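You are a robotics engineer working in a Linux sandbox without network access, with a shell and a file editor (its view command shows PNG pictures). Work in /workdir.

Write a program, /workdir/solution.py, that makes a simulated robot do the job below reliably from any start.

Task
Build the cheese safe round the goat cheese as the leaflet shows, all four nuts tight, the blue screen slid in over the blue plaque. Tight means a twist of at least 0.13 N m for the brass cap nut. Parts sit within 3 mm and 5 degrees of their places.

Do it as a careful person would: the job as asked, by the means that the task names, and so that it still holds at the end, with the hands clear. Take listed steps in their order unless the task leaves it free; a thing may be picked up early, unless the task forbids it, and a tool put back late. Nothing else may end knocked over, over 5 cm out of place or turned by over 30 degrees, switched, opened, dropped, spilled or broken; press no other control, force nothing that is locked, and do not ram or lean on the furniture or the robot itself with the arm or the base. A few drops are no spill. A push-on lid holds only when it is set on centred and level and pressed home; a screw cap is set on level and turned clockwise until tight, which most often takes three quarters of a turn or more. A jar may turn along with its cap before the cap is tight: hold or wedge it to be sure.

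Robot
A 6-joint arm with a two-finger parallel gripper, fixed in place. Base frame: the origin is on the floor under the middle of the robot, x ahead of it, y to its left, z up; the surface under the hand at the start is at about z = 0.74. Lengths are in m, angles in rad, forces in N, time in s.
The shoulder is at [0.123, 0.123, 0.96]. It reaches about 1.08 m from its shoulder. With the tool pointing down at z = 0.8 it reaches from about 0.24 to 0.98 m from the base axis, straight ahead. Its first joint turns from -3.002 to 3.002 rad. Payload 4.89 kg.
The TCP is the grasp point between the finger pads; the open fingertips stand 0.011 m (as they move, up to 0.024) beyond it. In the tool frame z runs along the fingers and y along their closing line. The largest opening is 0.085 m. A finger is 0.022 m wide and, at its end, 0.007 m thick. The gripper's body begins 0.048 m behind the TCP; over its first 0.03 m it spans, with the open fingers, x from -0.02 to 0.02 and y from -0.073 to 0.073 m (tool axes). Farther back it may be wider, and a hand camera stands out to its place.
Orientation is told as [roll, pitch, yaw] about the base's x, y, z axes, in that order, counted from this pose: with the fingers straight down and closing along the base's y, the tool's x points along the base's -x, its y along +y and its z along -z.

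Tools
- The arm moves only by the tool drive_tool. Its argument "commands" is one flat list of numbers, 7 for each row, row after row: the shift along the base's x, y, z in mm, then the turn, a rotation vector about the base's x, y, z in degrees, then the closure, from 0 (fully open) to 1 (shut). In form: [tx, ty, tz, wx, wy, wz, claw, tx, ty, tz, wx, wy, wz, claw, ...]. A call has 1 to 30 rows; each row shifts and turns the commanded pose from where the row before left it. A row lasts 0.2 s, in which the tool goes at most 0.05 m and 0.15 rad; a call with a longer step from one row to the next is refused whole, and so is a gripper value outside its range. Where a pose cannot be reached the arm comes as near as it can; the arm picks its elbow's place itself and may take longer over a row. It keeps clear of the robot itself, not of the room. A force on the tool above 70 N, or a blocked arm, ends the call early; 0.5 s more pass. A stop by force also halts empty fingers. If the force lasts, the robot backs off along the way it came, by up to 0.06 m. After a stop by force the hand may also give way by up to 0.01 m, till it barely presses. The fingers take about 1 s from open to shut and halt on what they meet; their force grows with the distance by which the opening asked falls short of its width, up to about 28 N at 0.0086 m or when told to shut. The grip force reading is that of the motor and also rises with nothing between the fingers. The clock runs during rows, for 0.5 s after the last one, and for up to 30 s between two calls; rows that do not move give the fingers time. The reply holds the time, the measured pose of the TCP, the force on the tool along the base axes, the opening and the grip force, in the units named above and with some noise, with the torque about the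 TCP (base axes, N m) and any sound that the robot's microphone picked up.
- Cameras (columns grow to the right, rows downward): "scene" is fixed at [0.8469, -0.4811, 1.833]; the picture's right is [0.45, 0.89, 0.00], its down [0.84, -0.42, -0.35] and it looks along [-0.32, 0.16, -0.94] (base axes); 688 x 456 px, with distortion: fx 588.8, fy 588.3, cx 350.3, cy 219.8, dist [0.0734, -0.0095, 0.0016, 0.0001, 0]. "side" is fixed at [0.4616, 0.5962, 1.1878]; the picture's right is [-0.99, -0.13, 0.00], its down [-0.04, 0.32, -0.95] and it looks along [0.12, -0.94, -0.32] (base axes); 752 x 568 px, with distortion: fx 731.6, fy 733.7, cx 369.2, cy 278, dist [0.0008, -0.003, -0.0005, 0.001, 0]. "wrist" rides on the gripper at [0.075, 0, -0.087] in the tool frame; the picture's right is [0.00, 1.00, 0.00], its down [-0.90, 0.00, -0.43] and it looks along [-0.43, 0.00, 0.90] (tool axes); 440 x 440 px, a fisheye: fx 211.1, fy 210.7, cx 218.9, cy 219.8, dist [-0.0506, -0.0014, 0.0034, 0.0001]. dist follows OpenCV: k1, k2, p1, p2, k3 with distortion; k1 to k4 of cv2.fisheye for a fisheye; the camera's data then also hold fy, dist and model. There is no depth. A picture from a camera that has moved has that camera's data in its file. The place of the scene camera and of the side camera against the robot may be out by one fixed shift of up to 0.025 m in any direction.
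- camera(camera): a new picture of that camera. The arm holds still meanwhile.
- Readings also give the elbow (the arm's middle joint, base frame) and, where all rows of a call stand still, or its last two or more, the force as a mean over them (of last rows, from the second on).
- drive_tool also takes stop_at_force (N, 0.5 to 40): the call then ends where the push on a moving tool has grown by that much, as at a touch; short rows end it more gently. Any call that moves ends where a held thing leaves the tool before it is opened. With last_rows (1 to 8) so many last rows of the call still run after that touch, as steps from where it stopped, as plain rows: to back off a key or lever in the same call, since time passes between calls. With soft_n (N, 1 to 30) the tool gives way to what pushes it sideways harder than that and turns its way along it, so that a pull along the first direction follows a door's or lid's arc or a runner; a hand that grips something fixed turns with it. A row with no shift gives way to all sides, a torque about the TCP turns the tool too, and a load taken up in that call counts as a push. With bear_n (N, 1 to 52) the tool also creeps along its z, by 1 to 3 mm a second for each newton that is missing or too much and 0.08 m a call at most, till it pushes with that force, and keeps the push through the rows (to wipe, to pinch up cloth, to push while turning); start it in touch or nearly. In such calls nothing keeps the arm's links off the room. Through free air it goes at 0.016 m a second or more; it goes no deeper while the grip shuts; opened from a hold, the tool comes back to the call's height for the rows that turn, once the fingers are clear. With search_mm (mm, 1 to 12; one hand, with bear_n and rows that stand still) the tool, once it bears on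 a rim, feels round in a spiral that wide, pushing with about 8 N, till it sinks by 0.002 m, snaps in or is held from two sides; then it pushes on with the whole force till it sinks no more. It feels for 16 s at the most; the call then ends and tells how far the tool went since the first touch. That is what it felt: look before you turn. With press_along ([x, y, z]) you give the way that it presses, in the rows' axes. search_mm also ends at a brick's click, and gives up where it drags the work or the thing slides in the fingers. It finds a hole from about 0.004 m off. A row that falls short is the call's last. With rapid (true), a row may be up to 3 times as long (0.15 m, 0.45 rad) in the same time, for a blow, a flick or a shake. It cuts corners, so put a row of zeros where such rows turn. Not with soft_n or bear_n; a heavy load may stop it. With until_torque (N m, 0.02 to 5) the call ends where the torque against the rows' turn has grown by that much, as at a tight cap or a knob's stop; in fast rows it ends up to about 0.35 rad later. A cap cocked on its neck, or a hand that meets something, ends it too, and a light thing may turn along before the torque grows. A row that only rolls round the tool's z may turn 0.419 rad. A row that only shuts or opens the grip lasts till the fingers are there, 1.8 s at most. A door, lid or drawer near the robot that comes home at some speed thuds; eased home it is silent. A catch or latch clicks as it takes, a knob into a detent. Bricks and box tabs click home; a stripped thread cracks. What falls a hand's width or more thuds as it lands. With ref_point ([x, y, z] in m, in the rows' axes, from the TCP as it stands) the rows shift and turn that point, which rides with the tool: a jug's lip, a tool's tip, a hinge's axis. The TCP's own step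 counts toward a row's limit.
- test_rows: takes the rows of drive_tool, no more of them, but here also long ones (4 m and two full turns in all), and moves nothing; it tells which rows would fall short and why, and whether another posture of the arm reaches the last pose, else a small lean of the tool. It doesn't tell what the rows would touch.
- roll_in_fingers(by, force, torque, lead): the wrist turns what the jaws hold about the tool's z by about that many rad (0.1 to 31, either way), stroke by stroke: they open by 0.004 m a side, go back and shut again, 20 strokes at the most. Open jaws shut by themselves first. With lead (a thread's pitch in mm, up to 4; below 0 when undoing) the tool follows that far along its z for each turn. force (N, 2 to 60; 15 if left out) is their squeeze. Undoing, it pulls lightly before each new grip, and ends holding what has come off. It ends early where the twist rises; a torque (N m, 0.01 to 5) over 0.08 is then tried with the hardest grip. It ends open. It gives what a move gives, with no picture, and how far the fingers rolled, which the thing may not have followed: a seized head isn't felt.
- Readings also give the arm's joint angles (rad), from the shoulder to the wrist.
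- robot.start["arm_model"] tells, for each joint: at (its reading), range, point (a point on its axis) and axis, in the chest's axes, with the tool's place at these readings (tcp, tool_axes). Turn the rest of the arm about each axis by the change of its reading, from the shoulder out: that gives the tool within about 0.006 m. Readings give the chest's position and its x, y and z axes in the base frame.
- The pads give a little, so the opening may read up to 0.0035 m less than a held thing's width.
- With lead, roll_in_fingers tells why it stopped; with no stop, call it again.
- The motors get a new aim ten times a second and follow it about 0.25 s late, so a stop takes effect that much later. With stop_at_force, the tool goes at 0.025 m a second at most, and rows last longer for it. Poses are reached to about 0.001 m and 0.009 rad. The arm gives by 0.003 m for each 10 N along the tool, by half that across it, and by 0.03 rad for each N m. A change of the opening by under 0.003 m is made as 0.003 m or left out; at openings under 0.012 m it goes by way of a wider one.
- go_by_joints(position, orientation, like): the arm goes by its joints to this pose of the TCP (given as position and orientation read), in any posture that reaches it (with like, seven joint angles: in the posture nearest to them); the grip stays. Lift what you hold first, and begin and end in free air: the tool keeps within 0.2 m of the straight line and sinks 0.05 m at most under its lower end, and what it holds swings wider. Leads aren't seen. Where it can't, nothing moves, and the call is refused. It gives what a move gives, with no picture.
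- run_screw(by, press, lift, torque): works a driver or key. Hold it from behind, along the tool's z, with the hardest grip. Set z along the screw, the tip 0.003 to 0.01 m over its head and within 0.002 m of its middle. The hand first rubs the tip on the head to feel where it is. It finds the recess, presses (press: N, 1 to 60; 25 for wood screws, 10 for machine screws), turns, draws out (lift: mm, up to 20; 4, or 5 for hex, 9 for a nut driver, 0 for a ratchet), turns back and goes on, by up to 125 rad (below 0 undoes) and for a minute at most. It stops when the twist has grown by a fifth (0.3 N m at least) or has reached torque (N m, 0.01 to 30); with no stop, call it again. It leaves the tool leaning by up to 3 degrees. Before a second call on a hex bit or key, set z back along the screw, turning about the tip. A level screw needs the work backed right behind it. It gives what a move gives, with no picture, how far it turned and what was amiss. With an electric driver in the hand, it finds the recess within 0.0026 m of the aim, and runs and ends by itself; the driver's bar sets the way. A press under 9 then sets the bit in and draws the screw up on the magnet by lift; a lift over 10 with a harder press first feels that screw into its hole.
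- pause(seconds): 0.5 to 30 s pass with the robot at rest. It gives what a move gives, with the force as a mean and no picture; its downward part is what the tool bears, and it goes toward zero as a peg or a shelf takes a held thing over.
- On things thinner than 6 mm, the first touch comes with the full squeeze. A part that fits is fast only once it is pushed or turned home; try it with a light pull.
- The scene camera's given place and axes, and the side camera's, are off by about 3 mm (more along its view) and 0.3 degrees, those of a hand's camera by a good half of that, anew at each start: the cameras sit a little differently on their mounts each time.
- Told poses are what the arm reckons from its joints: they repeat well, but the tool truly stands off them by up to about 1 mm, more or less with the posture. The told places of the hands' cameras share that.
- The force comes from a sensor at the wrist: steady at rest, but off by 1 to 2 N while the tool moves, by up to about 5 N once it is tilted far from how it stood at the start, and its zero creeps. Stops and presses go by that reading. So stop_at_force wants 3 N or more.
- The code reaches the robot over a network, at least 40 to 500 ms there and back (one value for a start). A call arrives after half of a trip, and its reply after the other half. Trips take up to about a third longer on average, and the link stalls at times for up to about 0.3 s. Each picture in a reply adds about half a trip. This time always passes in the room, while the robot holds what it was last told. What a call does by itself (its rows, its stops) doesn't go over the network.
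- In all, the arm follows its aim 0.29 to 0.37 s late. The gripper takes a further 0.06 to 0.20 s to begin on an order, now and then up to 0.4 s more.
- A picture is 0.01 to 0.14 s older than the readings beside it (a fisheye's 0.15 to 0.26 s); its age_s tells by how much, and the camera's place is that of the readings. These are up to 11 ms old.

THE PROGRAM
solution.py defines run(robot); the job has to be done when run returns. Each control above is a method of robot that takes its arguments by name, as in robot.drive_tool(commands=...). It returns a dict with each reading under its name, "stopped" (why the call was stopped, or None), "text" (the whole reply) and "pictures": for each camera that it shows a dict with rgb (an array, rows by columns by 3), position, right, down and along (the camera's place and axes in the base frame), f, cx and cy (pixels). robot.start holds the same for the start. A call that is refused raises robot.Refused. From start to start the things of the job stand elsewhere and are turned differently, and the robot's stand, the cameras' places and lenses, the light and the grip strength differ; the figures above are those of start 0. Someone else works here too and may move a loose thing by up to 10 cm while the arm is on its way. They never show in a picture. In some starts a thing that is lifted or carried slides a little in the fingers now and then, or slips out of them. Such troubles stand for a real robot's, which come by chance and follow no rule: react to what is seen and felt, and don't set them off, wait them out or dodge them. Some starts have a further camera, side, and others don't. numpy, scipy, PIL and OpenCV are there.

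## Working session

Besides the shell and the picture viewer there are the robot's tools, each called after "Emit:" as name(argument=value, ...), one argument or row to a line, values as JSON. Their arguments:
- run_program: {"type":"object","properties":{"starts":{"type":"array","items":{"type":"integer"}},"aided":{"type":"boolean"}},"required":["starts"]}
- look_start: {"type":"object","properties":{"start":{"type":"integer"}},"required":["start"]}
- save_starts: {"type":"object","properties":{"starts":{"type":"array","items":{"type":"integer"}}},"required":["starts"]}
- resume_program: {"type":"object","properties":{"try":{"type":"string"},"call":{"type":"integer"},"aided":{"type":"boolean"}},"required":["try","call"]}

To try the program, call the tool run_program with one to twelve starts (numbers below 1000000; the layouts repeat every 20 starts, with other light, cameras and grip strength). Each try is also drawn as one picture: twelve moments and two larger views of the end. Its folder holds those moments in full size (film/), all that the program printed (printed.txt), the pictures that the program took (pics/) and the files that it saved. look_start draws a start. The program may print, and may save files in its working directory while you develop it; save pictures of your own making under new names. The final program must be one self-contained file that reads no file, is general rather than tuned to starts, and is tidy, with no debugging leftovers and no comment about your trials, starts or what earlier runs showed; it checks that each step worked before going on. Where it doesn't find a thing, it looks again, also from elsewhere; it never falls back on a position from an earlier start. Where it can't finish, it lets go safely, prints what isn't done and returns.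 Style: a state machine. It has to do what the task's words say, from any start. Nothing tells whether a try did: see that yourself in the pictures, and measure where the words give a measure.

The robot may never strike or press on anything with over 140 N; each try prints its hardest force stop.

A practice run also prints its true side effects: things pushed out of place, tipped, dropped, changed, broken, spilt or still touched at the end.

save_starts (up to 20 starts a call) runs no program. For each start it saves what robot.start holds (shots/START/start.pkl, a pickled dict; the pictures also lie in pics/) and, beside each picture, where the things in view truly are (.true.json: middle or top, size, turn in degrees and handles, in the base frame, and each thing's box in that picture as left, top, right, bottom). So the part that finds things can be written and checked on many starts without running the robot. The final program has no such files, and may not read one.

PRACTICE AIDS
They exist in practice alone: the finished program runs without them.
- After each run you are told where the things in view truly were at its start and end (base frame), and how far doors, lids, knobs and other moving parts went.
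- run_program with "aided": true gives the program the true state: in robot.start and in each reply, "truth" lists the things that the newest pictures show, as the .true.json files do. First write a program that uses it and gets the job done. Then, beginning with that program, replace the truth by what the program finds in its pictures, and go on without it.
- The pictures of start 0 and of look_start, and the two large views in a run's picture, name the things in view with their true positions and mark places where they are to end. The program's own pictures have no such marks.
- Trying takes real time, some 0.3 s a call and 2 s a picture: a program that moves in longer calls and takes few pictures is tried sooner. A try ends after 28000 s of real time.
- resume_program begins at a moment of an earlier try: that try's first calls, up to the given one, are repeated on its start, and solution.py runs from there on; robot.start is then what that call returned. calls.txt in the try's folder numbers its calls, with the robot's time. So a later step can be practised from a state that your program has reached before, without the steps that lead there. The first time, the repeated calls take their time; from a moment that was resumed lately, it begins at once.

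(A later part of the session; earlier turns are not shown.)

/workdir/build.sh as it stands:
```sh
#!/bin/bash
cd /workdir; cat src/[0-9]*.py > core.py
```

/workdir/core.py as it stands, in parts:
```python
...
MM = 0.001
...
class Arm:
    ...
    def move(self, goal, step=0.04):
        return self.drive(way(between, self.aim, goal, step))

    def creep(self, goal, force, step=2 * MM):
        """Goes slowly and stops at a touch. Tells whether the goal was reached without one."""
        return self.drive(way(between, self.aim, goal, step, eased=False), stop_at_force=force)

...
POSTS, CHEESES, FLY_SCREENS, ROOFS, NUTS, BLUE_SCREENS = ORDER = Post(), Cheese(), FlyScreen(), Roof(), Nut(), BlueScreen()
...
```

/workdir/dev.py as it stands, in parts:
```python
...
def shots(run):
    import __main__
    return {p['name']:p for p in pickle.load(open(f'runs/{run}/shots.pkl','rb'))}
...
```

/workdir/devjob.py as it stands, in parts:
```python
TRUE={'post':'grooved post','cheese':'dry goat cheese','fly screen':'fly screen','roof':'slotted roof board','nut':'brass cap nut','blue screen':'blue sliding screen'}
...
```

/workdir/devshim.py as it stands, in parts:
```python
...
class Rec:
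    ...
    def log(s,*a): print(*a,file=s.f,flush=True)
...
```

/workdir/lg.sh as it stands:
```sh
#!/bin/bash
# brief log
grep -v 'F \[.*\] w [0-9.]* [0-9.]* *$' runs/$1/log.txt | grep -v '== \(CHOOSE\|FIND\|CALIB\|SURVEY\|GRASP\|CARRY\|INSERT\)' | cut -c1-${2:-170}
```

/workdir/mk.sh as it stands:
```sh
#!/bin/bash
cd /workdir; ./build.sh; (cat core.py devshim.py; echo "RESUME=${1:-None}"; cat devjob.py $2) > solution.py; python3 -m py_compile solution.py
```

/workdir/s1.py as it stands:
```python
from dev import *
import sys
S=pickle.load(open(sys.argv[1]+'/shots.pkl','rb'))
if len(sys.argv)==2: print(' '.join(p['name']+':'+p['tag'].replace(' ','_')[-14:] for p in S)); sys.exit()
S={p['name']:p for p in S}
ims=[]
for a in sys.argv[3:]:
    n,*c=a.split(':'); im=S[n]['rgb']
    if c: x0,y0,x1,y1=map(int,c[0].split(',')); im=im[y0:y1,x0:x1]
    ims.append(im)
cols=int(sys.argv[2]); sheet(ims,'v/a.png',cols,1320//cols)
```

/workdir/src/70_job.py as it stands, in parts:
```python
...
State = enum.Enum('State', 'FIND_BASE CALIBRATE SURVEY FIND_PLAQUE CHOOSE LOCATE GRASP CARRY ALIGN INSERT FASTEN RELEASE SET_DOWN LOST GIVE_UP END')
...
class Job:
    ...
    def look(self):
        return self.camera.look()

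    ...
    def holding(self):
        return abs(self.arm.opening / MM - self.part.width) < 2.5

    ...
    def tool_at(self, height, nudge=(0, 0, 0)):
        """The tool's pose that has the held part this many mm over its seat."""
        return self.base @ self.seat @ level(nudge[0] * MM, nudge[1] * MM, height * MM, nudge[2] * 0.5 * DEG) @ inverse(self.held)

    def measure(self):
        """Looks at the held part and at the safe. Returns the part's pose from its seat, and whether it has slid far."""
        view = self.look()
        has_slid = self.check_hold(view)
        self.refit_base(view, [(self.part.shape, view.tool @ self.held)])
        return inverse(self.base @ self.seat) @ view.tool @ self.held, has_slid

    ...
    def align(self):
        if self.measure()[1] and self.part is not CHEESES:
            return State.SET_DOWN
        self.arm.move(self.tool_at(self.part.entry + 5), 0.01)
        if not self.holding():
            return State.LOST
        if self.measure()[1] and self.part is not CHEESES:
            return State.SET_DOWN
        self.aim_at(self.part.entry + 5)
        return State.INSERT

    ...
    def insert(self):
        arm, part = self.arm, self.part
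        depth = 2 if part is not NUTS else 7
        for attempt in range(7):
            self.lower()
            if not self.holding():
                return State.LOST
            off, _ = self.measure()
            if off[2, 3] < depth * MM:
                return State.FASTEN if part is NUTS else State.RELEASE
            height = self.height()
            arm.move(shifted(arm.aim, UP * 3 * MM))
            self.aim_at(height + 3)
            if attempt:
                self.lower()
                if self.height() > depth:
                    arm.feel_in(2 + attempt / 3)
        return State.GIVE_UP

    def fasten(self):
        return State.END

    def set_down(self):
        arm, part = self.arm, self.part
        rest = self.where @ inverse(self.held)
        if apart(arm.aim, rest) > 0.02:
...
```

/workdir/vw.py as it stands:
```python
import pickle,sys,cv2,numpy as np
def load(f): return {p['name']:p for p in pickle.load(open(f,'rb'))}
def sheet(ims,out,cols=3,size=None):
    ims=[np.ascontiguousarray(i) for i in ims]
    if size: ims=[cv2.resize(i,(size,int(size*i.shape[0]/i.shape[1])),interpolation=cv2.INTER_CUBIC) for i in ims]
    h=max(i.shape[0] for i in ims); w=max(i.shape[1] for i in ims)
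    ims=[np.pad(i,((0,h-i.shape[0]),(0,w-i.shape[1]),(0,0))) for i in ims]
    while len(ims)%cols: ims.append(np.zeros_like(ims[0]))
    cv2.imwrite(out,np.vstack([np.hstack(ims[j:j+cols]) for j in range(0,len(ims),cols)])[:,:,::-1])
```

```bash
cd /workdir && cut -c1-230 runs/011_start1/log.txt | grep -v '== \(CHOOSE\|GRASP\|CARRY\)' | head -90
```

```text
== LOCATE:cheese call 203 t 363
  #204 drive 15 z 965.9 F [0.7, -0.1, -0.2] w 42.5 0.1 
  #206 drive 8 z 807.6 F [0.2, -0.1, 0.1] w 79.9 0.1 
  #208 drive 9 6 z 764.8 F [-0.1, 0.3, -0.2] w 80.3 0.0 
  #209 drive 3 z 764.8 F [-0.02, 0.38, 0.15] w 52.9 17.9 
  #211 drive 6 z 799.8 F [0.5, 0.1, -1.8] w 52.9 18.2 
   MISS #212 (-0.0 0.0 -0.0 | -0.0 -0.0 -0.0) False true-est (array([ 3.1 , -0.24,  0.1 ]), 0)
  #213 drive 29 z 818.4 F [0.2, -0.2, -0.7] w 52.9 17.8 
== ALIGN:cheese call 213 t 383
   SLID #214 (3.7 0.1 -1.7 | 13.7 10.2 -3.7) True true-est (array([-0.63, -0.03,  1.86]), 0)
   measure #214 off (-4.2 0.6 36.8 | -13.7 15.2 -0.6) base [-0.28 -0.21  0.02] te [-0.63 -0.03  1.86]
  #215 drive 7 z 785.9 F [0.5, 0.1, -0.3] w 52.9 17.9 
   measure #216 off (-0.6 0.3 4.5 | -0.7 0.8 -0.4) base [0.19 0.03 0.42] te [-0.32 -0.47  1.9 ]
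  #217 drive 2 z 786.4 F [0.7, 0.2, -0.7] w 52.9 17.7 
  #218 drive 2 z 787.3 F [0.6, -0.1, -1.1] w 52.9 18.1 
  #219 drive 2 z 786.0 F [0.4, -0.1, -0.9] w 52.9 18.2 
  #220 drive 2 z 786.8 F [0.1, 0.0, -0.9] w 52.9 17.4 
  #221 drive 2 z 786.3 F [0.6, 0.4, -1.0] w 52.9 18.3 
== INSERT:cheese call 221 t 392
  #222 drive 10 4 z 783.2 F [0.5, 0.0, -0.3] w 52.9 17.4 stopped in row 5: touch
   measure #223 off (0.6 -0.3 1.8 | -1.0 1.3 -0.7) base [-0.36 -0.12 -0.01] te [-1.13  0.28  1.2 ]
== RELEASE:cheese call 223 t 393
  #224 drive 3 z 783.2 F [0.43, -0.09, -0.21] w 64.8 0.1 
  #225 drive 6 z 823.3 F [0.2, 0.0, -0.6] w 64.8 0.1 
  #226 drive 8 z 990.2 F [0.4, 0.0, -0.5] w 64.8 0.1 
== LOCATE:fly screen call 227 t 399
  #228 drive 13 z 964.3 F [0.1, -0.3, -0.4] w 64.8 0.1 
  #230 drive 12 z 907.1 F [0.6, 0.2, 0.2] w 19.4 0.0 
  #232 drive 9 6 z 863.2 F [0.6, 0.0, -0.1] w 19.4 0.0 
  #233 drive 3 z 863.2 F [0.52, 0.55, 0.09] w 6.1 42.3 
  #235 drive 6 z 898.3 F [0.5, -0.4, -1.4] w 6.1 28.7 
   MISS #236 (0.0 -0.2 -0.0 | -0.2 0.1 -0.7) False true-est (array([-3.07,  0.71, 21.57]), 12)
  #237 drive 19 z 1031.2 F [0.6, -0.1, -0.6] w 6.1 42.9 
== ALIGN:fly screen call 237 t 419
   MISS #238 (-0.0 0.1 -0.0 | -0.3 0.0 0.3) False true-est (array([-3.28,  0.5 , 22.31]), 12)
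   measure #238 off (0.7 -0.1 155.0 | -2.2 -0.6 -1.3) base [-0.38  0.49  0.03] te [-3.28  0.5  22.31]
  #239 drive 7 z 1004.1 F [1.4, -0.6, 6.3] w 6.1 42.2 
   MISS #240 (0.0 -0.2 -0.0 | -0.2 0.0 -0.5) False true-est (array([-2.95, -0.12, 22.42]), 12)
   measure #240 off (-0.0 -0.2 128.2 | -1.6 3.7 1.4) base [ 0.13  0.02 -0.14] te [-2.95 -0.12 22.42]
  #241 drive 2 z 1003.1 F [2.9, -2.4, 11.6] w 6.1 42.1 
  #242 drive 2 z 1002.7 F [4.2, -4.0, 14.5] w 6.1 42.7 
  #243 drive 2 z 1002.4 F [5.9, -5.9, 16.5] w 6.1 42.3 
  #244 drive 2 z 1002.4 F [7.7, -8.0, 20.9] w 6.1 42.1 
  #245 drive 2 z 1002.7 F [9.6, -9.5, 25.5] w 6.1 42.5 
== INSERT:fly screen call 245 t 428
  #246 drive 25 4 z 998.9 F [-1.5, 1.6, 0.4] w 6.1 42.5 stopped in row 5: touch
   MISS #247 (-0.0 -0.2 -0.0 | -0.4 -0.0 -0.5) False true-est (array([ 3.71,  0.66, 22.34]), 19)
   measure #247 off (10.8 -5.4 123.4 | -4.8 -5.8 -58.6) base [ 5.3   7.76 -0.2 ] te [ 3.71  0.66 22.34]
  #248 drive 1 z 1002.1 F [-1.0, 1.0, -0.8] w 6.1 42.3 
  #249 drive 2 z 1002.3 F [2.5, -2.6, -1.5] w 6.1 41.7 
  #250 drive 2 z 1001.7 F [2.3, -2.1, -0.5] w 6.1 42.2 
  #251 drive 24 4 z 995.5 F [0.9, -0.2, 0.3] w 6.1 41.7 stopped in row 8: touch
   MISS #252 (-0.0 -0.2 0.0 | -0.1 -0.0 -0.6) False true-est (array([ 4.02, -0.02, 21.87]), 20)
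   measure #252 off (9.1 -4.5 120.0 | 7.5 10.0 -50.0) base [ 4.5   6.36 -0.09] te [ 4.02 -0.02 21.87]
  #253 drive 1 z 998.8 F [1.4, -1.2, -1.1] w 6.1 42.1 
  #254 drive 2 z 999.0 F [2.7, -2.1, -0.2] w 6.1 43.0 
  #255 drive 2 z 998.4 F [3.2, -2.9, 1.0] w 6.1 42.2 
  #256 drive 20 4 z 996.2 F [1.3, -0.8, -0.7] w 6.1 42.2 stopped in row 4: touch
  #257 drive 1 7 2.3333333333333335 [0, 0, -1] z 994.4 F [0.5, -0.19, 6.22] w 6.1 41.8 the tool went since the first touch: [-0.0006, -0.0022, -0.0018]
  #258 drive 16 4 z 994.0 F [1.0, -0.1, -0.4] w 6.1 42.3 stopped in row 4: touch
   MISS #259 (0.0 -0.1 -0.0 | -0.0 0.0 -0.4) False true-est (array([ 3.95,  1.21, 22.16]), 21)
   measure #259 off (9.0 -11.2 118.3 | 1.9 16.7 -74.1) base [ 9.12  6.47 -0.04] te [ 3.95  1.21 22.16]
  #260 drive 1 z 996.7 F [2.3, -0.9, -1.7] w 6.1 42.6 
  #261 drive 2 z 997.5 F [3.0, -2.8, -0.1] w 6.1 42.3 
  #262 drive 2 z 996.9 F [2.5, -2.5, 0.4] w 6.1 41.4 
  #263 drive 19 4 z 995.2 F [1.3, -1.4, -0.5] w 6.1 42.6 stopped in row 4: touch
  #264 drive 1 7 2.6666666666666665 [0, 0, -1] z 989.6 F [0.97, -0.31, 5.96] w 6.1 41.9 the tool went since the first touch: [0.0029, -0.0026, -0.0055] | stopped in row 1: it sank and bears again, or is held from two sides; the co
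  #265 drive 11 4 z 988.9 F [0.7, -0.3, -0.9] w 6.1 42.2 stopped in row 5: touch
   MISS #266 (0.0 -0.1 -0.0 | -0.0 0.0 -0.3) False true-est (array([ 4.23,  0.43, 20.84]), 24)
   measure #266 off (-4.1 0.7 112.8 | 8.0 83.9 -71.9) base [0. 0. 0.] te [ 4.23  0.43 20.84]
  #267 drive 1 z 991.7 F [0.3, -0.7, -1.5] w 6.1 42.0 
  #268 drive 2 z 992.8 F [1.9, -0.1, 2.4] w 6.5 42.7 
  #269 drive 2 z 992.9 F [0.7, 0.6, 7.2] w 6.5 41.9 
  #270 drive 2 z 992.1 F [0.4, 1.1, 8.1] w 6.5 42.2 
  #271 drive 14 4 z 991.2 F [1.4, 0.0, 0.7] w 6.5 42.6 stopped in row 4: touch
  #272 drive 1 7 3.0 [0, 0, -1] z 985.9 F [2.5, -0.18, 5.51] w 6.1 41.6 the tool went since the first touch: [0.002, 0.0017, -0.0055] | stopped in row 1: it sank and bears again, or is held from two sides; the commanded pose is no
  #273 drive 8 4 z 985.6 F [1.3, 0.1, -0.3] w 6.1 42.8 stopped in row 4: touch
   MISS #274 (0.0 -0.1 -0.0 | -0.0 0.0 -0.4) False true-est (array([ 8.98,  1.53, 20.87]), 26)
   measure #274 off (-1.6 2.8 109.8 | -0.7 28.1 47.8) base [0. 0. 0.] te [ 8.98  1.53 20.87]
  #275 drive 1 z 988.8 F [0.4, -0.1, -1.0] w 6.1 42.0 
  #276 drive 2 z 989.2 F [1.0, -0.7, 1.7] w 6.1 42.1 
  #277 drive 11 4 z 988.9 F [0.8, 0.1, -0.1] w 6.1 42.6 stopped in row 3: touch
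  #278 drive 1 7 3.333333333333333 [0, 0, -1] z 980.9 F [2.99, -1.73, 5.7] w 6.1 42.2 the tool went since the first touch: [0.0028, 0.0041, -0.0079] | stopped in row 1: it sank and bears again, or is held from two sides; the comma
  #279 drive 2 4 z 980.7 F [0.8, -0.3, 0.4] w 6.1 41.6 stopped in row 2: touch
   MISS #280 (-0.0 -0.2 -0.0 | 0.2 -0.0 -0.7) False true-est (array([10.84,  0.32, 21.18]), 30)
   measure #280 off (-5.8 4.2 104.8 | -1.8 55.1 34.8) base [0. 0. 0.] te [10.84  0.32 21.18]
  #281 drive 1 z 983.4 F [0.4, 0.2, -0.8] w 6.1 42.0 
  #282 drive 2 z 983.1 F [0.5, -0.1, -0.9] w 6.1 42.5 
  #283 drive 2 z 983.3 F [0.2, -0.3, -0.9] w 6.1 41.9 
  #284 drive 2 z 983.0 F [0.7, 0.2, -0.7] w 6.1 42.3 
```

View /workdir/runs/011_start1/film.png

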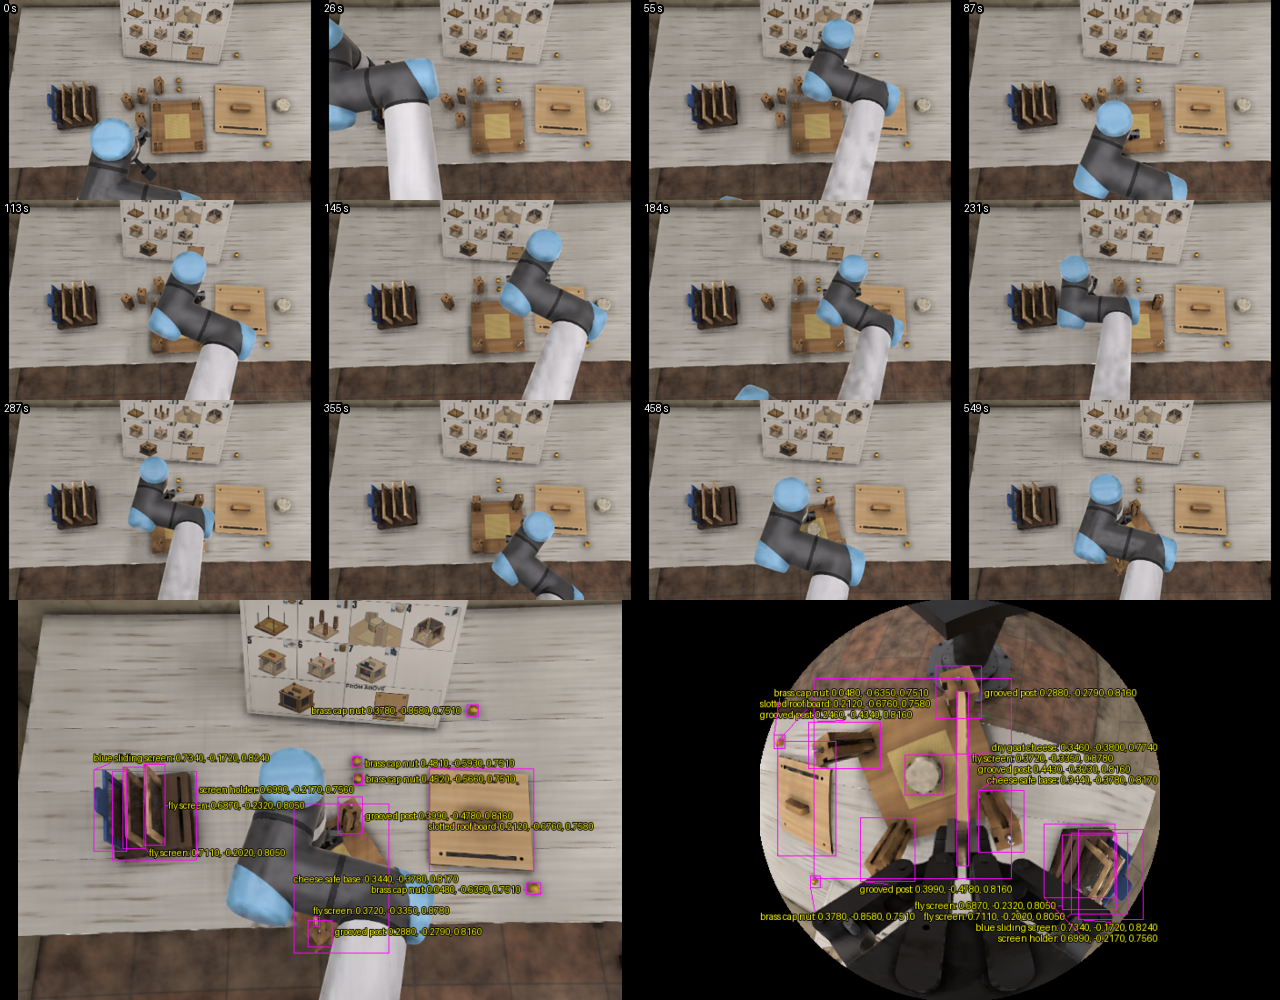

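```bash
cd /workdir && python3 s1.py runs/011_start1 3 231 234 236 238 240 229
```

```text
(no output)
```

View /workdir/v/a.png

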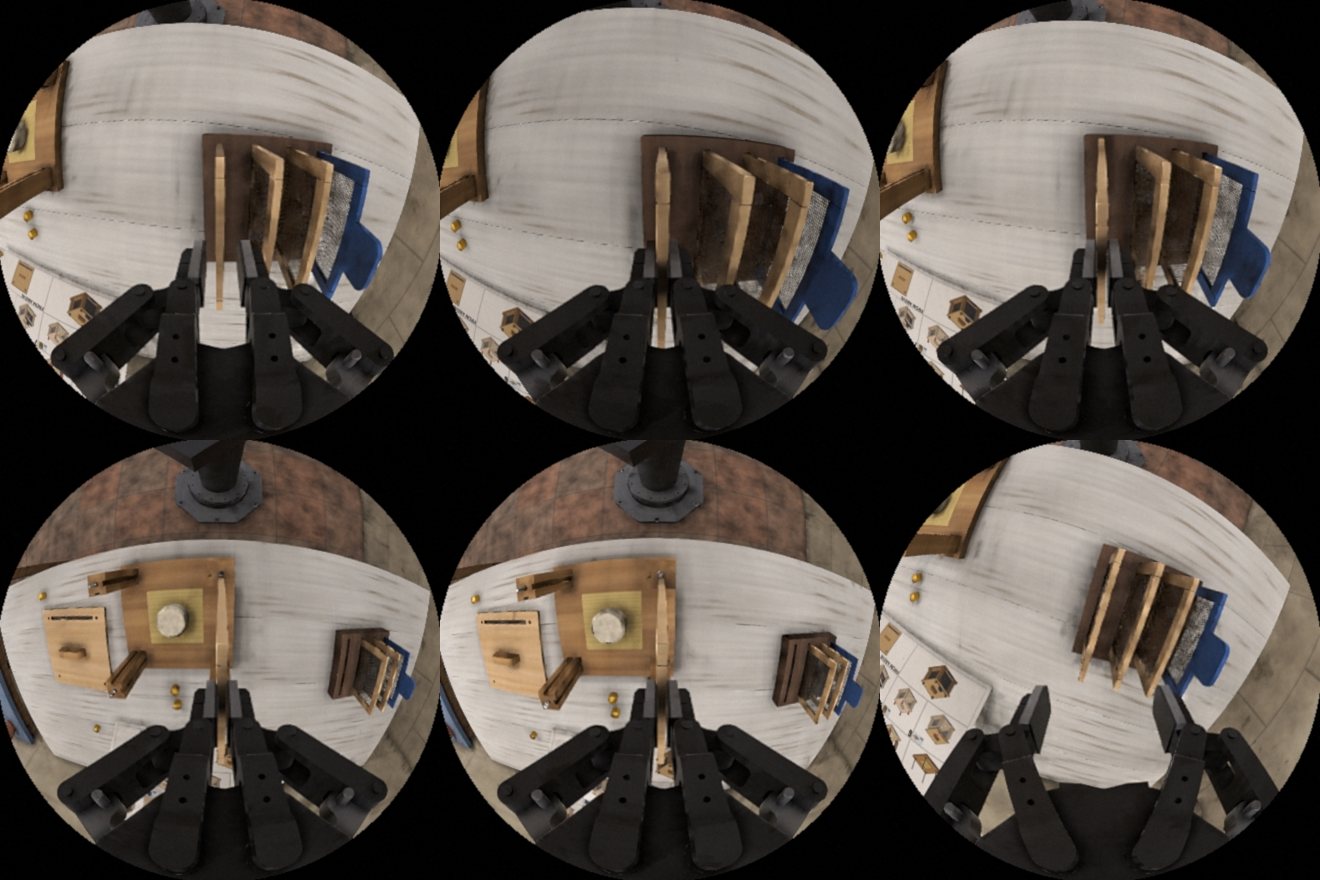

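```bash
cd /workdir && tail -3 runs/010_start2/calls.txt; head -2 runs/010_start2/calls.txt; tail -4 runs/010_start2/log.txt | cut -c1-100; python3 - <<'E'
p='src/70_job.py'; s=open(p).read()
s=s.replace('''        self.arm.move(self.tool_at(self.part.entry + 5), 0.01)
        if not self.holding():
            return State.LOST
        if self.measure()[1] and self.part is not CHEESES:
''','''        self.arm.move(self.tool_at(self.part.entry + 35), 0.01)
        is_free = self.arm.creep(self.tool_at(self.part.entry + 5), 4, 3 * MM)
        if not self.holding():
            return State.LOST
        if (self.measure()[1] or not is_free) and self.part is not CHEESES:
''')
s=s.replace('for attempt in range(7):','for attempt in range(4):')
s=s.replace('''    def fasten(self):
        return State.END''','''    def fasten(self):
        for _ in range(3):
            self.arm.reading = self.arm.robot.roll_in_fingers(by=15, force=15, torque=0.18, lead=1)
            self.look()
        self.arm.aim = self.arm.told
        return State.RELEASE''')
open(p,'w').write(s)
E
./mk.sh "('010_start2',138)"
```

```text
136 306.0 s drive_tool
137 309.1 s drive_tool
138 309.2 s camera
1 3.5 s drive_tool
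2 3.6 s camera
  #135 drive 3 z 866.1 F [0.14, -0.6, 0.25] w 42.0 0.1 
  #136 drive 6 z 903.3 F [0.0, 0.2, 0.3] w 42.0 0.1 
  #137 drive 12 z 988.3 F [-0.1, 0.2, -0.2] w 42.0 0.0 
== CHOOSE:post call 138 t 309
```

Emit:
resume_program(
  try="010_start2",
  call=138,
  aided=true,
)

```text
start 2: the program crashed; ended at 476 s after 89 calls; force stops 0; side effects: cs screen2 is still touched; picture: runs/012_start2/film.png
truly, at the start (base frame, m): cheese safe base middle [0.448, -0.315, 0.817], turned -38.0 degrees; grooved post middle [0.647, -0.507, 0.802], turned 162.0 degrees; grooved post middle [0.619, -0.213, 0.802], turned 159.0 degrees; grooved post middle [0.671, -0.444, 0.802], turned 56.0 degrees; grooved post middle [0.516, -0.159, 0.802], turned 50.0 degrees; fly screen middle [0.696, -0.154, 0.805], turned -31.0 degrees; fly screen middle [0.716, -0.121, 0.805], turned -31.0 degrees; fly screen middle [0.735, -0.088, 0.805], turned -31.0 degrees; blue sliding screen middle [0.755, -0.056, 0.824], turned -31.0 degrees; slotted roof board middle [0.258, -0.547, 0.758], turned -120.0 degrees; dry goat cheese middle [0.134, -0.705, 0.756], turned 38.0 degrees; brass cap nut middle [0.397, -0.733, 0.751], turned -51.0 degrees; brass cap nut middle [0.5, -0.529, 0.751], turned -57.0 degrees; brass cap nut middle [0.083, -0.634, 0.751], turned -117.0 degrees; brass cap nut middle [0.512, -0.64, 0.751], turned 55.0 degrees
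truly, at the end (base frame, m): cheese safe base middle [0.441, -0.317, 0.817], turned -38.0 degrees; grooved post middle [0.426, -0.205, 0.816], turned -127.0 degrees; grooved post middle [0.553, -0.303, 0.816], turned 141.0 degrees; grooved post middle [0.329, -0.332, 0.816], turned -36.0 degrees; grooved post middle [0.455, -0.43, 0.816], turned 52.0 degrees; fly screen middle [0.49, -0.254, 0.818], turned -38.0 degrees; fly screen middle [0.378, -0.268, 0.818], turned -128.0 degrees; fly screen middle [0.503, -0.366, 0.821], turned -128.0 degrees; blue sliding screen middle [0.755, -0.056, 0.824], turned -31.0 degrees; slotted roof board middle [0.258, -0.547, 0.758], turned -120.0 degrees; dry goat cheese middle [0.441, -0.317, 0.774], turned 77.0 degrees; brass cap nut middle [0.397, -0.733, 0.751], turned -51.0 degrees; brass cap nut middle [0.5, -0.529, 0.751], turned -57.0 degrees; brass cap nut middle [0.083, -0.634, 0.751], turned -117.0 degrees; brass cap nut middle [0.512, -0.64, 0.751], turned 55.0 degrees; screen holder middle [0.726, -0.105, 0.756], turned -121.0 degrees
Traceback (most recent call last):
  File "solution.py", line 1483, in run
    while state is not State.END: state=job.step(state)
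                                        ~~~~~~~~^^^^^^^
  File "solution.py", line 1450, in step
    return super().step(state)
           ~~~~~~~~~~~~^^^^^^^
  File "solution.py", line 1125, in step
    return getattr(self, state.name.lower())()
           ~~~~~~~~~~~~~~~~~~~~~~~~~~~~~~~~~^^
  File "solution.py", line 1364, in insert
    self.aim_at(height + 3)
    ~~~~~~~~~~~^^^^^^^^^^^^
  File "solution.py", line 1328, in aim_at
    self.arm.settle(self.tool_at(height), self.held[:3, 3])
    ~~~~~~~~~~~~~~~^^^^^^^^^^^^^^^^^^^^^^^^^^^^^^^^^^^^^^^^
  File "solution.py", line 933, in settle
    self.drive([goal @ inverse(told) @ self.aim] * 2)
    ~~~~~~~~~~^^^^^^^^^^^^^^^^^^^^^^^^^^^^^^^^^^^^^^^
  File "solution.py", line 900, in drive
    self.reading = self.robot.drive_tool(commands=np.round(rows, 4).ravel().tolist(), **options)
                   ~~~~~~~~~~~~~~~~~~~~~^^^^^^^^^^^^^^^^^^^^^^^^^^^^^^^^^^^^^^^^^^^^^^^^^^^^^^^^
  File "solution.py", line 1427, in call
    r=getattr(s.r,name)(**kw)
Refused: row 1 steps farther than a row can; nothing moved
```

```bash
cd /workdir && ./lg.sh 012_start2 200; tail -8 runs/012_start2/log.txt | cut -c1-200
```

```text
== LOCATE:cheese call 138 t 309
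== ALIGN:cheese call 149 t 332
   measure #150 off (0.3 -0.1 33.8 | 2.5 0.1 1.7) base [-0.27  0.75  0.77] te [ 0.51 -0.29  0.1 ]
   measure #153 off (0.7 -0.1 5.4 | 2.3 -0.2 0.7) base [ 0.22  0.09 -0.01] te [ 1.05 -0.48  0.67]
  #154 drive 11 4 z 784.8 F [0.0, 0.2, 1.0] w 53.2 18.5 stopped in row 9: touch
   measure #155 off (1.1 -0.0 0.1 | 1.8 -1.0 1.4) base [-0.32 -0.03 -0.01] te [0.53 0.32 0.34]
== RELEASE:cheese call 155 t 338
== LOCATE:fly screen call 159 t 345
== ALIGN:fly screen call 169 t 362
   measure #170 off (-0.0 -0.1 155.2 | -3.2 1.0 -1.4) base [-0.19 -0.17 -0.22] te [ 0.1  -0.39  0.07]
   measure #173 off (0.6 -0.2 125.3 | -3.1 0.5 -0.7) base [-0.11 -0.08 -0.09] te [ 0.66 -0.23  0.11]
  #176 drive 14 4 z 878.2 F [-0.4, 0.2, 0.6] w 6.1 41.8 stopped in row 12: touch
   measure #177 off (0.5 -0.1 0.2 | -2.6 0.2 -2.4) base [0.01 0.14 0.07] te [ 0.4  -0.38  0.01]
== RELEASE:fly screen call 177 t 381
== LOCATE:fly screen call 181 t 388
== ALIGN:fly screen call 191 t 406
   measure #192 off (0.4 -2.0 154.9 | -2.3 -0.8 -3.3) base [2.23 0.55 0.05] te [ 0.86 -0.24 -0.12]
   measure #195 off (-0.2 2.1 124.8 | -1.9 -0.8 -4.9) base [-2.27  0.06  0.08] te [ 0.71  0.09 -0.17]
  #199 drive 14 4 z 877.1 F [0.0, -0.2, 1.2] w 6.1 42.2 stopped in row 12: touch
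   measure #200 off (1.1 0.4 -0.2 | -1.7 -0.3 0.2) base [0.19 0.12 0.26] te [ 1.13 -0.58  0.1 ]
== RELEASE:fly screen call 200 t 426
== LOCATE:fly screen call 204 t 433
== ALIGN:fly screen call 214 t 454
   measure #215 off (-2.4 0.3 154.6 | -4.8 -2.2 2.5) base [-0.11 -3.77 -0.14] te [-0.43 -0.15  0.63]
   measure #218 off (-1.2 0.2 123.8 | -3.4 7.3 0.6) base [-0.33 -0.48 -0.1 ] te [0.27 0.18 0.73]
  #224 drive 14 4 z 877.5 F [0.3, -0.1, 0.4] w 6.1 42.8 stopped in row 12: touch
   SLID #225 (1.0 0.4 21.1 | -10.6 -367.2 2.8) True true-est (array([17.63, -1.36, -1.62]), 0)
   measure #225 off (40.0 0.9 2.5 | 14.8 -368.9 -2.4) base [0.29 0.67 0.06] te [17.63 -1.36 -1.62]
  #221 drive 2 z 1002.7 F [0.0, -0.1, 0.2] w 6.1 42.7 
== INSERT:fly screen call 221 t 461
  #222 drive 23 4 z 979.5 F [0.0, -0.1, 0.2] w 6.1 42.3 
  #223 drive 24 4 z 885.6 F [-0.1, 0.0, 0.3] w 6.1 42.3 
  #224 drive 14 4 z 877.5 F [0.3, -0.1, 0.4] w 6.1 42.8 stopped in row 12: touch
   SLID #225 (1.0 0.4 21.1 | -10.6 -367.2 2.8) True true-est (array([17.63, -1.36, -1.62]), 0)
   measure #225 off (40.0 0.9 2.5 | 14.8 -368.9 -2.4) base [0.29 0.67 0.06] te [17.63 -1.36 -1.62]
  #226 drive 1 z 880.6 F [1.0, -0.3, -0.3] w 6.1 42.4 
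```

```bash
cd /workdir && cat > x1.py <<'E'
class X(DevJob):
    def check_hold(s,v):
        if isinstance(s.part,FlyScreen): return False
        return super().check_hold(v)
DevJob=X
E
./mk.sh "('012_start2',221)" x1.py
```

```text
(no output)
```

Emit:
resume_program(
  try="012_start2",
  call=221,
  aided=true,
)

```text
start 2: the program ran to its end; ended at 1326 s after 162 calls; force stops 0; side effects: none; picture: runs/013_start2/film.png
truly, at the start (base frame, m): cheese safe base middle [0.448, -0.315, 0.817], turned -38.0 degrees; grooved post middle [0.647, -0.507, 0.802], turned 162.0 degrees; grooved post middle [0.619, -0.213, 0.802], turned 159.0 degrees; grooved post middle [0.671, -0.444, 0.802], turned 56.0 degrees; grooved post middle [0.516, -0.159, 0.802], turned 50.0 degrees; fly screen middle [0.696, -0.154, 0.805], turned -31.0 degrees; fly screen middle [0.716, -0.121, 0.805], turned -31.0 degrees; fly screen middle [0.735, -0.088, 0.805], turned -31.0 degrees; blue sliding screen middle [0.755, -0.056, 0.824], turned -31.0 degrees; slotted roof board middle [0.258, -0.547, 0.758], turned -120.0 degrees; dry goat cheese middle [0.134, -0.705, 0.756], turned 38.0 degrees; brass cap nut middle [0.397, -0.733, 0.751], turned -51.0 degrees; brass cap nut middle [0.5, -0.529, 0.751], turned -57.0 degrees; brass cap nut middle [0.083, -0.634, 0.751], turned -117.0 degrees; brass cap nut middle [0.512, -0.64, 0.751], turned 55.0 degrees
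truly, at the end (base frame, m): cheese safe base middle [0.443, -0.316, 0.817], turned -37.0 degrees; grooved post middle [0.427, -0.204, 0.816], turned -127.0 degrees; grooved post middle [0.555, -0.3, 0.816], turned 142.0 degrees; grooved post middle [0.331, -0.331, 0.816], turned -37.0 degrees; grooved post middle [0.458, -0.428, 0.816], turned 53.0 degrees; fly screen middle [0.492, -0.252, 0.818], turned -37.0 degrees; fly screen middle [0.38, -0.268, 0.818], turned -127.0 degrees; fly screen middle [0.507, -0.364, 0.818], turned -127.0 degrees; blue sliding screen middle [0.395, -0.38, 0.837], turned -37.0 degrees; slotted roof board middle [0.442, -0.316, 0.896], turned -37.0 degrees; dry goat cheese middle [0.443, -0.316, 0.774], turned 77.0 degrees; brass cap nut middle [0.458, -0.428, 0.898], turned 178.0 degrees; brass cap nut middle [0.428, -0.204, 0.898], turned -92.0 degrees; brass cap nut middle [0.331, -0.331, 0.898], turned -77.0 degrees; brass cap nut middle [0.555, -0.301, 0.898], turned 55.0 degrees; screen holder middle [0.726, -0.105, 0.756], turned -121.0 degrees
```

```bash
cd /workdir && ./lg.sh 013_start2 330 | head -70
```

```text
  #224 drive 14 4 z 877.7 F [0.0, -0.1, 0.3] w 6.1 41.8 stopped in row 12: touch
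   measure #225 off (0.2 -0.1 0.3 | 4.1 -1.4 2.2) base [-0.36  0.66  0.05] te [0.27 0.18 0.73]
== RELEASE:fly screen call 225 t 475
== LOCATE:roof call 229 t 481
== ALIGN:roof call 239 t 502
   measure #240 off (0.5 0.3 50.8 | 1.5 -5.4 5.2) base [0. 0. 0.] te [-0.09 -0.03  0.78]
   measure #243 off (-0.0 0.9 21.1 | 1.4 -5.1 4.6) base [0. 0. 0.] te [-0.62 -0.59  1.02]
  #244 drive 22 4 z 915.0 F [0.2, -0.4, -1.7] w 18.1 44.0 stopped in row 22: touch
   measure #245 off (0.0 0.1 1.8 | 0.6 -0.6 4.0) base [0. 0. 0.] te [-0.48  0.17  0.8 ]
== RELEASE:roof call 245 t 512
== LOCATE:nut call 249 t 517
== ALIGN:nut call 259 t 537
   measure #260 off (-1.9 -1.2 42.8 | 0.9 2.8 -6.7) base [ 1.7   0.87 -0.01] te [ 0.53 -0.24  0.71]
   measure #263 off (0.4 0.2 13.0 | 0.7 2.0 4.4) base [-0.25  0.3   0.02] te [ 0.4  -0.35 -0.01]
  #266 drive 13 4 z 919.0 F [-0.8, 0.5, 0.3] w 18.4 44.3 stopped in row 4: touch
   SLID #267 (-17.4 -0.1 36.0 | -7.5 -50.2 1.9) True true-est (array([ 20.42,  -0.4 , -35.39]), 0)
   measure #267 off (19.0 -0.4 -30.3 | 9.1 -52.3 0.6) base [0.09 0.79 0.  ] te [ 20.42  -0.4  -35.39]
== FASTEN:nut call 267 t 544
  #268 roll_  15 15 0.18 1 z 918.3 F [0.14, -0.03, 0.46] w 27.9 0.0 fingers rolled: 14.992 | strokes: 6
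  #270 roll_  15 15 0.18 1 z 916.9 F [0.07, -0.08, 0.69] w 27.9 0.2 fingers rolled: 14.992 | strokes: 6
  #272 roll_  15 15 0.18 1 z 915.5 F [0.3, -0.18, 0.1] w 27.9 0.0 fingers rolled: 7.575 | strokes: 5 | stopped: the twist at the wrist rose to the torque asked for
== RELEASE:nut call 273 t 703
== LOCATE:nut call 277 t 709
== ALIGN:nut call 287 t 726
   measure #288 off (0.4 0.5 42.6 | -1.2 5.4 -4.3) base [-0.47 -0.17 -0.02] te [ 0.34 -0.14  0.52]
   measure #291 off (-0.8 -0.1 12.8 | -0.5 -1.5 7.9) base [ 0.39 -0.03  0.  ] te [ 1.07 -0.21 -0.28]
  #294 drive 14 4 z 918.9 F [-0.2, 0.2, 0.2] w 18.8 43.8 stopped in row 5: touch
   measure #295 off (0.3 0.3 5.0 | -0.1 -1.2 1.4) base [-0.2  -0.38  0.  ] te [ 0.73 -0.23 -0.01]
== FASTEN:nut call 295 t 734
  #296 roll_  15 15 0.18 1 z 917.2 F [0.2, -0.01, 0.39] w 28.3 0.1 fingers rolled: 14.992 | strokes: 6
  #298 roll_  15 15 0.18 1 z 917.2 F [0.21, -0.02, 0.37] w 27.9 0.1 fingers rolled: 14.992 | strokes: 6
  #300 roll_  15 15 0.18 1 z 916.7 F [0.18, -0.05, -0.19] w 27.9 0.1 fingers rolled: 7.557 | strokes: 5 | stopped: the twist at the wrist rose to the torque asked for
== RELEASE:nut call 301 t 893
== LOCATE:nut call 305 t 899
== ALIGN:nut call 315 t 918
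   measure #316 off (0.0 -0.2 42.7 | -2.7 1.6 -8.2) base [0. 0. 0.] te [0.81 0.1  0.66]
   measure #319 off (0.0 -0.1 12.6 | -2.9 1.8 0.7) base [0. 0. 0.] te [0.83 0.02 0.54]
  #321 drive 14 4 z 920.7 F [0.2, -0.9, -0.4] w 18.4 43.9 stopped in row 3: touch
   measure #322 off (0.3 -0.2 6.3 | -2.8 2.5 0.9) base [0. 0. 0.] te [1.13 0.11 0.31]
== FASTEN:nut call 322 t 924
  #323 roll_  15 15 0.18 1 z 919.4 F [-0.07, -0.33, 0.24] w 27.9 0.1 fingers rolled: 14.992 | strokes: 6
  #325 roll_  15 15 0.18 1 z 918.5 F [0.1, 0.2, 0.18] w 27.9 0.1 fingers rolled: 14.992 | strokes: 6
  #327 roll_  15 15 0.18 1 z 917.7 F [0.19, 0.07, 0.43] w 27.6 0.1 fingers rolled: 9.355 | strokes: 5 | stopped: the twist at the wrist rose to the torque asked for
== RELEASE:nut call 328 t 1086
== LOCATE:nut call 332 t 1091
== ALIGN:nut call 342 t 1110
   measure #343 off (-0.2 0.3 43.5 | 4.2 -2.8 -0.8) base [0. 0. 0.] te [ 0.39 -0.06  0.45]
   measure #346 off (0.0 0.2 13.7 | 4.0 -2.5 -1.1) base [0. 0. 0.] te [0.61 0.03 0.65]
  #348 drive 13 4 z 919.6 F [-0.2, 1.0, 0.2] w 18.1 44.1 stopped in row 4: touch
   measure #349 off (-0.0 0.8 5.8 | 4.3 -2.1 -0.7) base [0. 0. 0.] te [-0.22  0.05  0.77]
== FASTEN:nut call 349 t 1116
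  #350 roll_  15 15 0.18 1 z 918.6 F [-0.37, 0.33, 0.02] w 27.9 0.0 fingers rolled: 14.992 | strokes: 6
  #352 roll_  15 15 0.18 1 z 916.4 F [-0.35, -0.07, 0.13] w 27.9 0.0 fingers rolled: 14.992 | strokes: 6
  #354 roll_  15 15 0.18 1 z 916.2 F [0.08, 0.03, -0.38] w 27.9 0.0 fingers rolled: 7.732 | strokes: 5 | stopped: the twist at the wrist rose to the torque asked for
== RELEASE:nut call 355 t 1276
== LOCATE:blue screen call 359 t 1282
== ALIGN:blue screen call 369 t 1300
   measure #370 off (-0.9 -0.6 163.0 | -4.4 4.3 4.0) base [0. 0. 0.] te [-0.22  0.05  0.77]
   measure #373 off (0.6 -0.8 133.7 | -4.8 -4.4 -4.9) base [0. 0. 0.] te [-0.22  0.05  0.77]
  #378 drive 14 4 z 916.1 F [0.7, 0.2, 0.2] w 6.1 41.7 stopped in row 10: touch
   measure #379 off (0.4 0.4 0.6 | 0.4 -4.1 -4.0) base [0. 0. 0.] te [-0.22  0.05  0.77]
== RELEASE:blue screen call 379 t 1320
```

View /workdir/runs/013_start2/film.png

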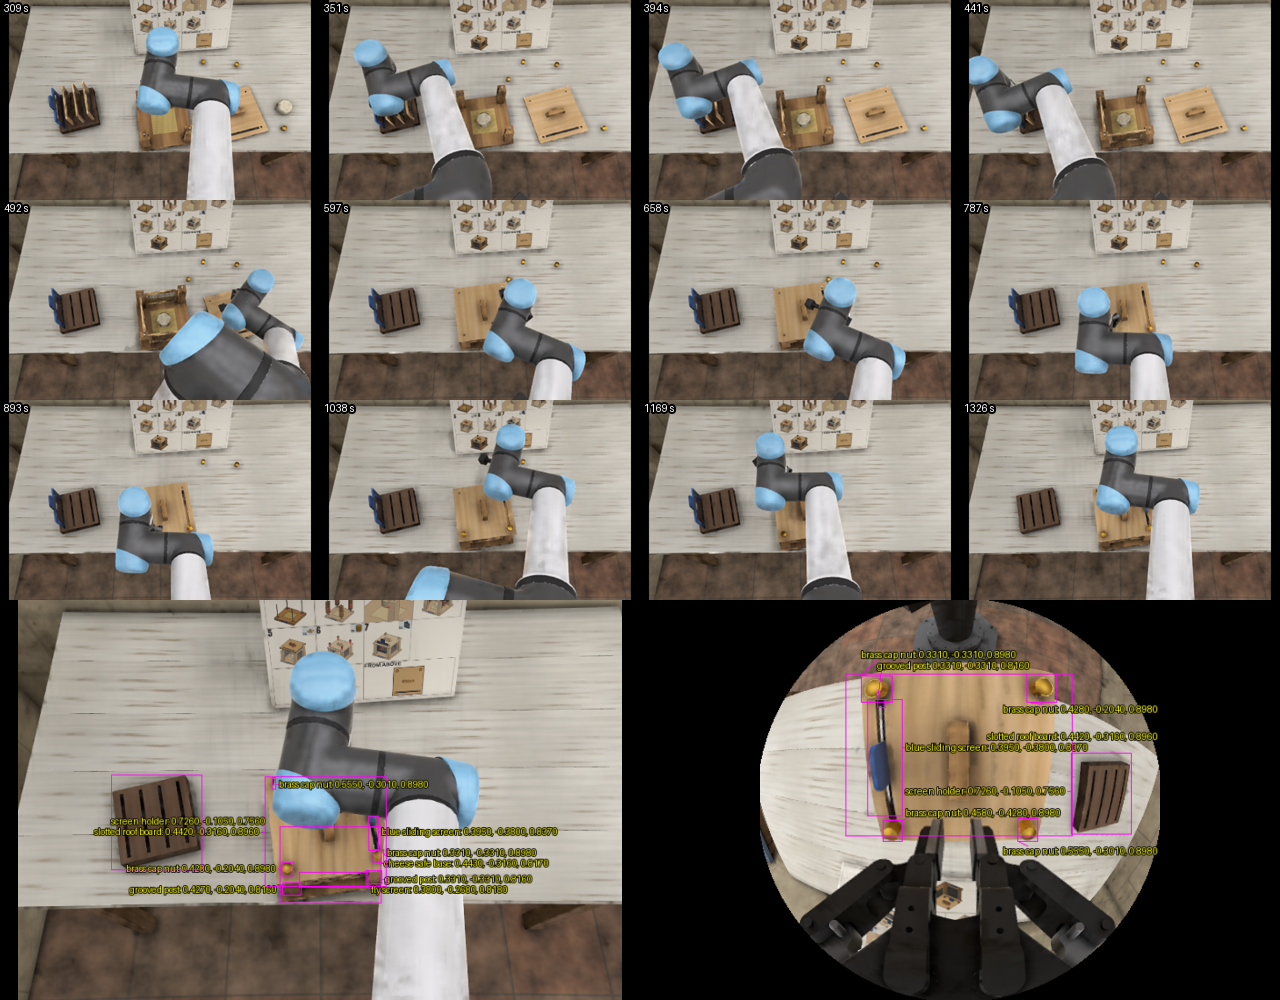

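```bash
cd /workdir && python3 - <<'E'
from dev import *
S=shots('013_start2')
p=list(S.values())[-1]
for x in p['read']['truth']: print(x)
E
cat > x1.py <<'E'
class X(DevJob):
    def release(s):
        R=s.arm.robot
        for tq in (0.18,0.18,0.25,0.32,0.4,0.55,0.8):
            r=R.roll_in_fingers(by=2,force=15,torque=tq,lead=0.8); R.log(r['text'].replace('\n',' | ')[-260:] if tq==0.25 else '',r['ft_torque'],r['time'])
            s.arm.reading=r; s.look(); R.log([ (x['centre'],x['yaw'],x['foot_top_z']) for x in R.truth if x['name']==TRUE['nut'] and x['centre'][2]>0.8])
        return State.END
DevJob=X
E
./mk.sh "('013_start2',273)" x1.py
```

```text
{'name': 'cheese safe base', 'centre': [0.443, -0.316, 0.817], 'size': [0.208, 0.208, 0.154], 'yaw': -37.0, 'tilt': 0, 'foot_top_z': [0.74, 0.894]}
{'name': 'grooved post', 'centre': [0.427, -0.204, 0.816], 'size': [0.03, 0.03, 0.124], 'yaw': -127.0, 'tilt': 0, 'foot_top_z': [0.754, 0.878]}
{'name': 'grooved post', 'centre': [0.555, -0.3, 0.816], 'size': [0.03, 0.03, 0.124], 'yaw': 142.0, 'tilt': 0, 'foot_top_z': [0.754, 0.878]}
{'name': 'grooved post', 'centre': [0.331, -0.331, 0.816], 'size': [0.03, 0.03, 0.124], 'yaw': -37.0, 'tilt': 0, 'foot_top_z': [0.754, 0.878]}
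{'name': 'grooved post', 'centre': [0.458, -0.428, 0.816], 'size': [0.03, 0.03, 0.124], 'yaw': 53.0, 'tilt': 0, 'foot_top_z': [0.754, 0.878]}
{'name': 'fly screen', 'centre': [0.492, -0.252, 0.818], 'size': [0.137, 0.006, 0.119], 'yaw': -37.0, 'tilt': 0, 'foot_top_z': [0.758, 0.877]}
{'name': 'fly screen', 'centre': [0.38, -0.268, 0.818], 'size': [0.137, 0.006, 0.119], 'yaw': -127.0, 'tilt': 0, 'foot_top_z': [0.758, 0.877]}
{'name': 'fly screen', 'centre': [0.507, -0.364, 0.818], 'size': [0.137, 0.006, 0.119], 'yaw': -127.0, 'tilt': 0, 'foot_top_z': [0.758, 0.877]}
{'name': 'blue sliding screen', 'centre': [0.395, -0.38, 0.837], 'size': [0.137, 0.006, 0.158], 'yaw': -37.0, 'tilt': 0, 'foot_top_z': [0.758, 0.916]}
{'name': 'slotted roof board', 'centre': [0.442, -0.316, 0.896], 'size': [0.204, 0.204, 0.037], 'yaw': -37.0, 'tilt': 0, 'foot_top_z': [0.878, 0.915]}
{'name': 'dry goat cheese', 'centre': [0.443, -0.316, 0.774], 'size': [0.054, 0.054, 0.033], 'yaw': 77.0, 'tilt': 0, 'foot_top_z': [0.758, 0.791]}
{'name': 'brass cap nut', 'centre': [0.458, -0.428, 0.898], 'size': [0.019, 0.018, 0.021], 'yaw': 178.0, 'tilt': 0, 'foot_top_z': [0.887, 0.908]}
{'name': 'brass cap nut', 'centre': [0.428, -0.204, 0.898], 'size': [0.019, 0.018, 0.021], 'yaw': -92.0, 'tilt': 0, 'foot_top_z': [0.887, 0.908]}
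{'name': 'brass cap nut', 'centre': [0.331, -0.331, 0.898], 'size': [0.019, 0.018, 0.021], 'yaw': -77.0, 'tilt': 0, 'foot_top_z': [0.887, 0.908]}
{'name': 'brass cap nut', 'centre': [0.555, -0.301, 0.898], 'size': [0.019, 0.018, 0.021], 'yaw': 55.0, 'tilt': 0, 'foot_top_z': [0.887, 0.908]}
{'name': 'screen holder', 'centre': [0.726, -0.105, 0.756], 'size': [0.15, 0.16, 0.032], 'yaw': -121.0, 'tilt': 0, 'foot_top_z': [0.74, 0.772]}
```

Emit:
resume_program(
  try="013_start2",
  call=273,
  aided=true,
)

```text
start 2: the program ran to its end; ended at 808 s after 14 calls; force stops 0; side effects: none; picture: runs/014_start2/film.png
truly, at the start (base frame, m): cheese safe base middle [0.448, -0.315, 0.817], turned -38.0 degrees; grooved post middle [0.647, -0.507, 0.802], turned 162.0 degrees; grooved post middle [0.619, -0.213, 0.802], turned 159.0 degrees; grooved post middle [0.671, -0.444, 0.802], turned 56.0 degrees; grooved post middle [0.516, -0.159, 0.802], turned 50.0 degrees; fly screen middle [0.696, -0.154, 0.805], turned -31.0 degrees; fly screen middle [0.716, -0.121, 0.805], turned -31.0 degrees; fly screen middle [0.735, -0.088, 0.805], turned -31.0 degrees; blue sliding screen middle [0.755, -0.056, 0.824], turned -31.0 degrees; slotted roof board middle [0.258, -0.547, 0.758], turned -120.0 degrees; dry goat cheese middle [0.134, -0.705, 0.756], turned 38.0 degrees; brass cap nut middle [0.397, -0.733, 0.751], turned -51.0 degrees; brass cap nut middle [0.5, -0.529, 0.751], turned -57.0 degrees; brass cap nut middle [0.083, -0.634, 0.751], turned -117.0 degrees; brass cap nut middle [0.512, -0.64, 0.751], turned 55.0 degrees
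truly, at the end (base frame, m): cheese safe base middle [0.441, -0.317, 0.817], turned -38.0 degrees; grooved post middle [0.427, -0.205, 0.816], turned -127.0 degrees; grooved post middle [0.553, -0.303, 0.816], turned 141.0 degrees; grooved post middle [0.33, -0.331, 0.816], turned -38.0 degrees; grooved post middle [0.456, -0.429, 0.816], turned 52.0 degrees; fly screen middle [0.49, -0.254, 0.818], turned -38.0 degrees; fly screen middle [0.379, -0.268, 0.818], turned -128.0 degrees; fly screen middle [0.504, -0.366, 0.818], turned -128.0 degrees; blue sliding screen middle [0.755, -0.056, 0.824], turned -31.0 degrees; slotted roof board middle [0.441, -0.317, 0.896], turned -38.0 degrees; dry goat cheese middle [0.442, -0.317, 0.774], turned 77.0 degrees; brass cap nut middle [0.397, -0.733, 0.751], turned -51.0 degrees; brass cap nut middle [0.5, -0.529, 0.751], turned -57.0 degrees; brass cap nut middle [0.329, -0.331, 0.898], turned -88.0 degrees; brass cap nut middle [0.512, -0.64, 0.751], turned 55.0 degrees
```

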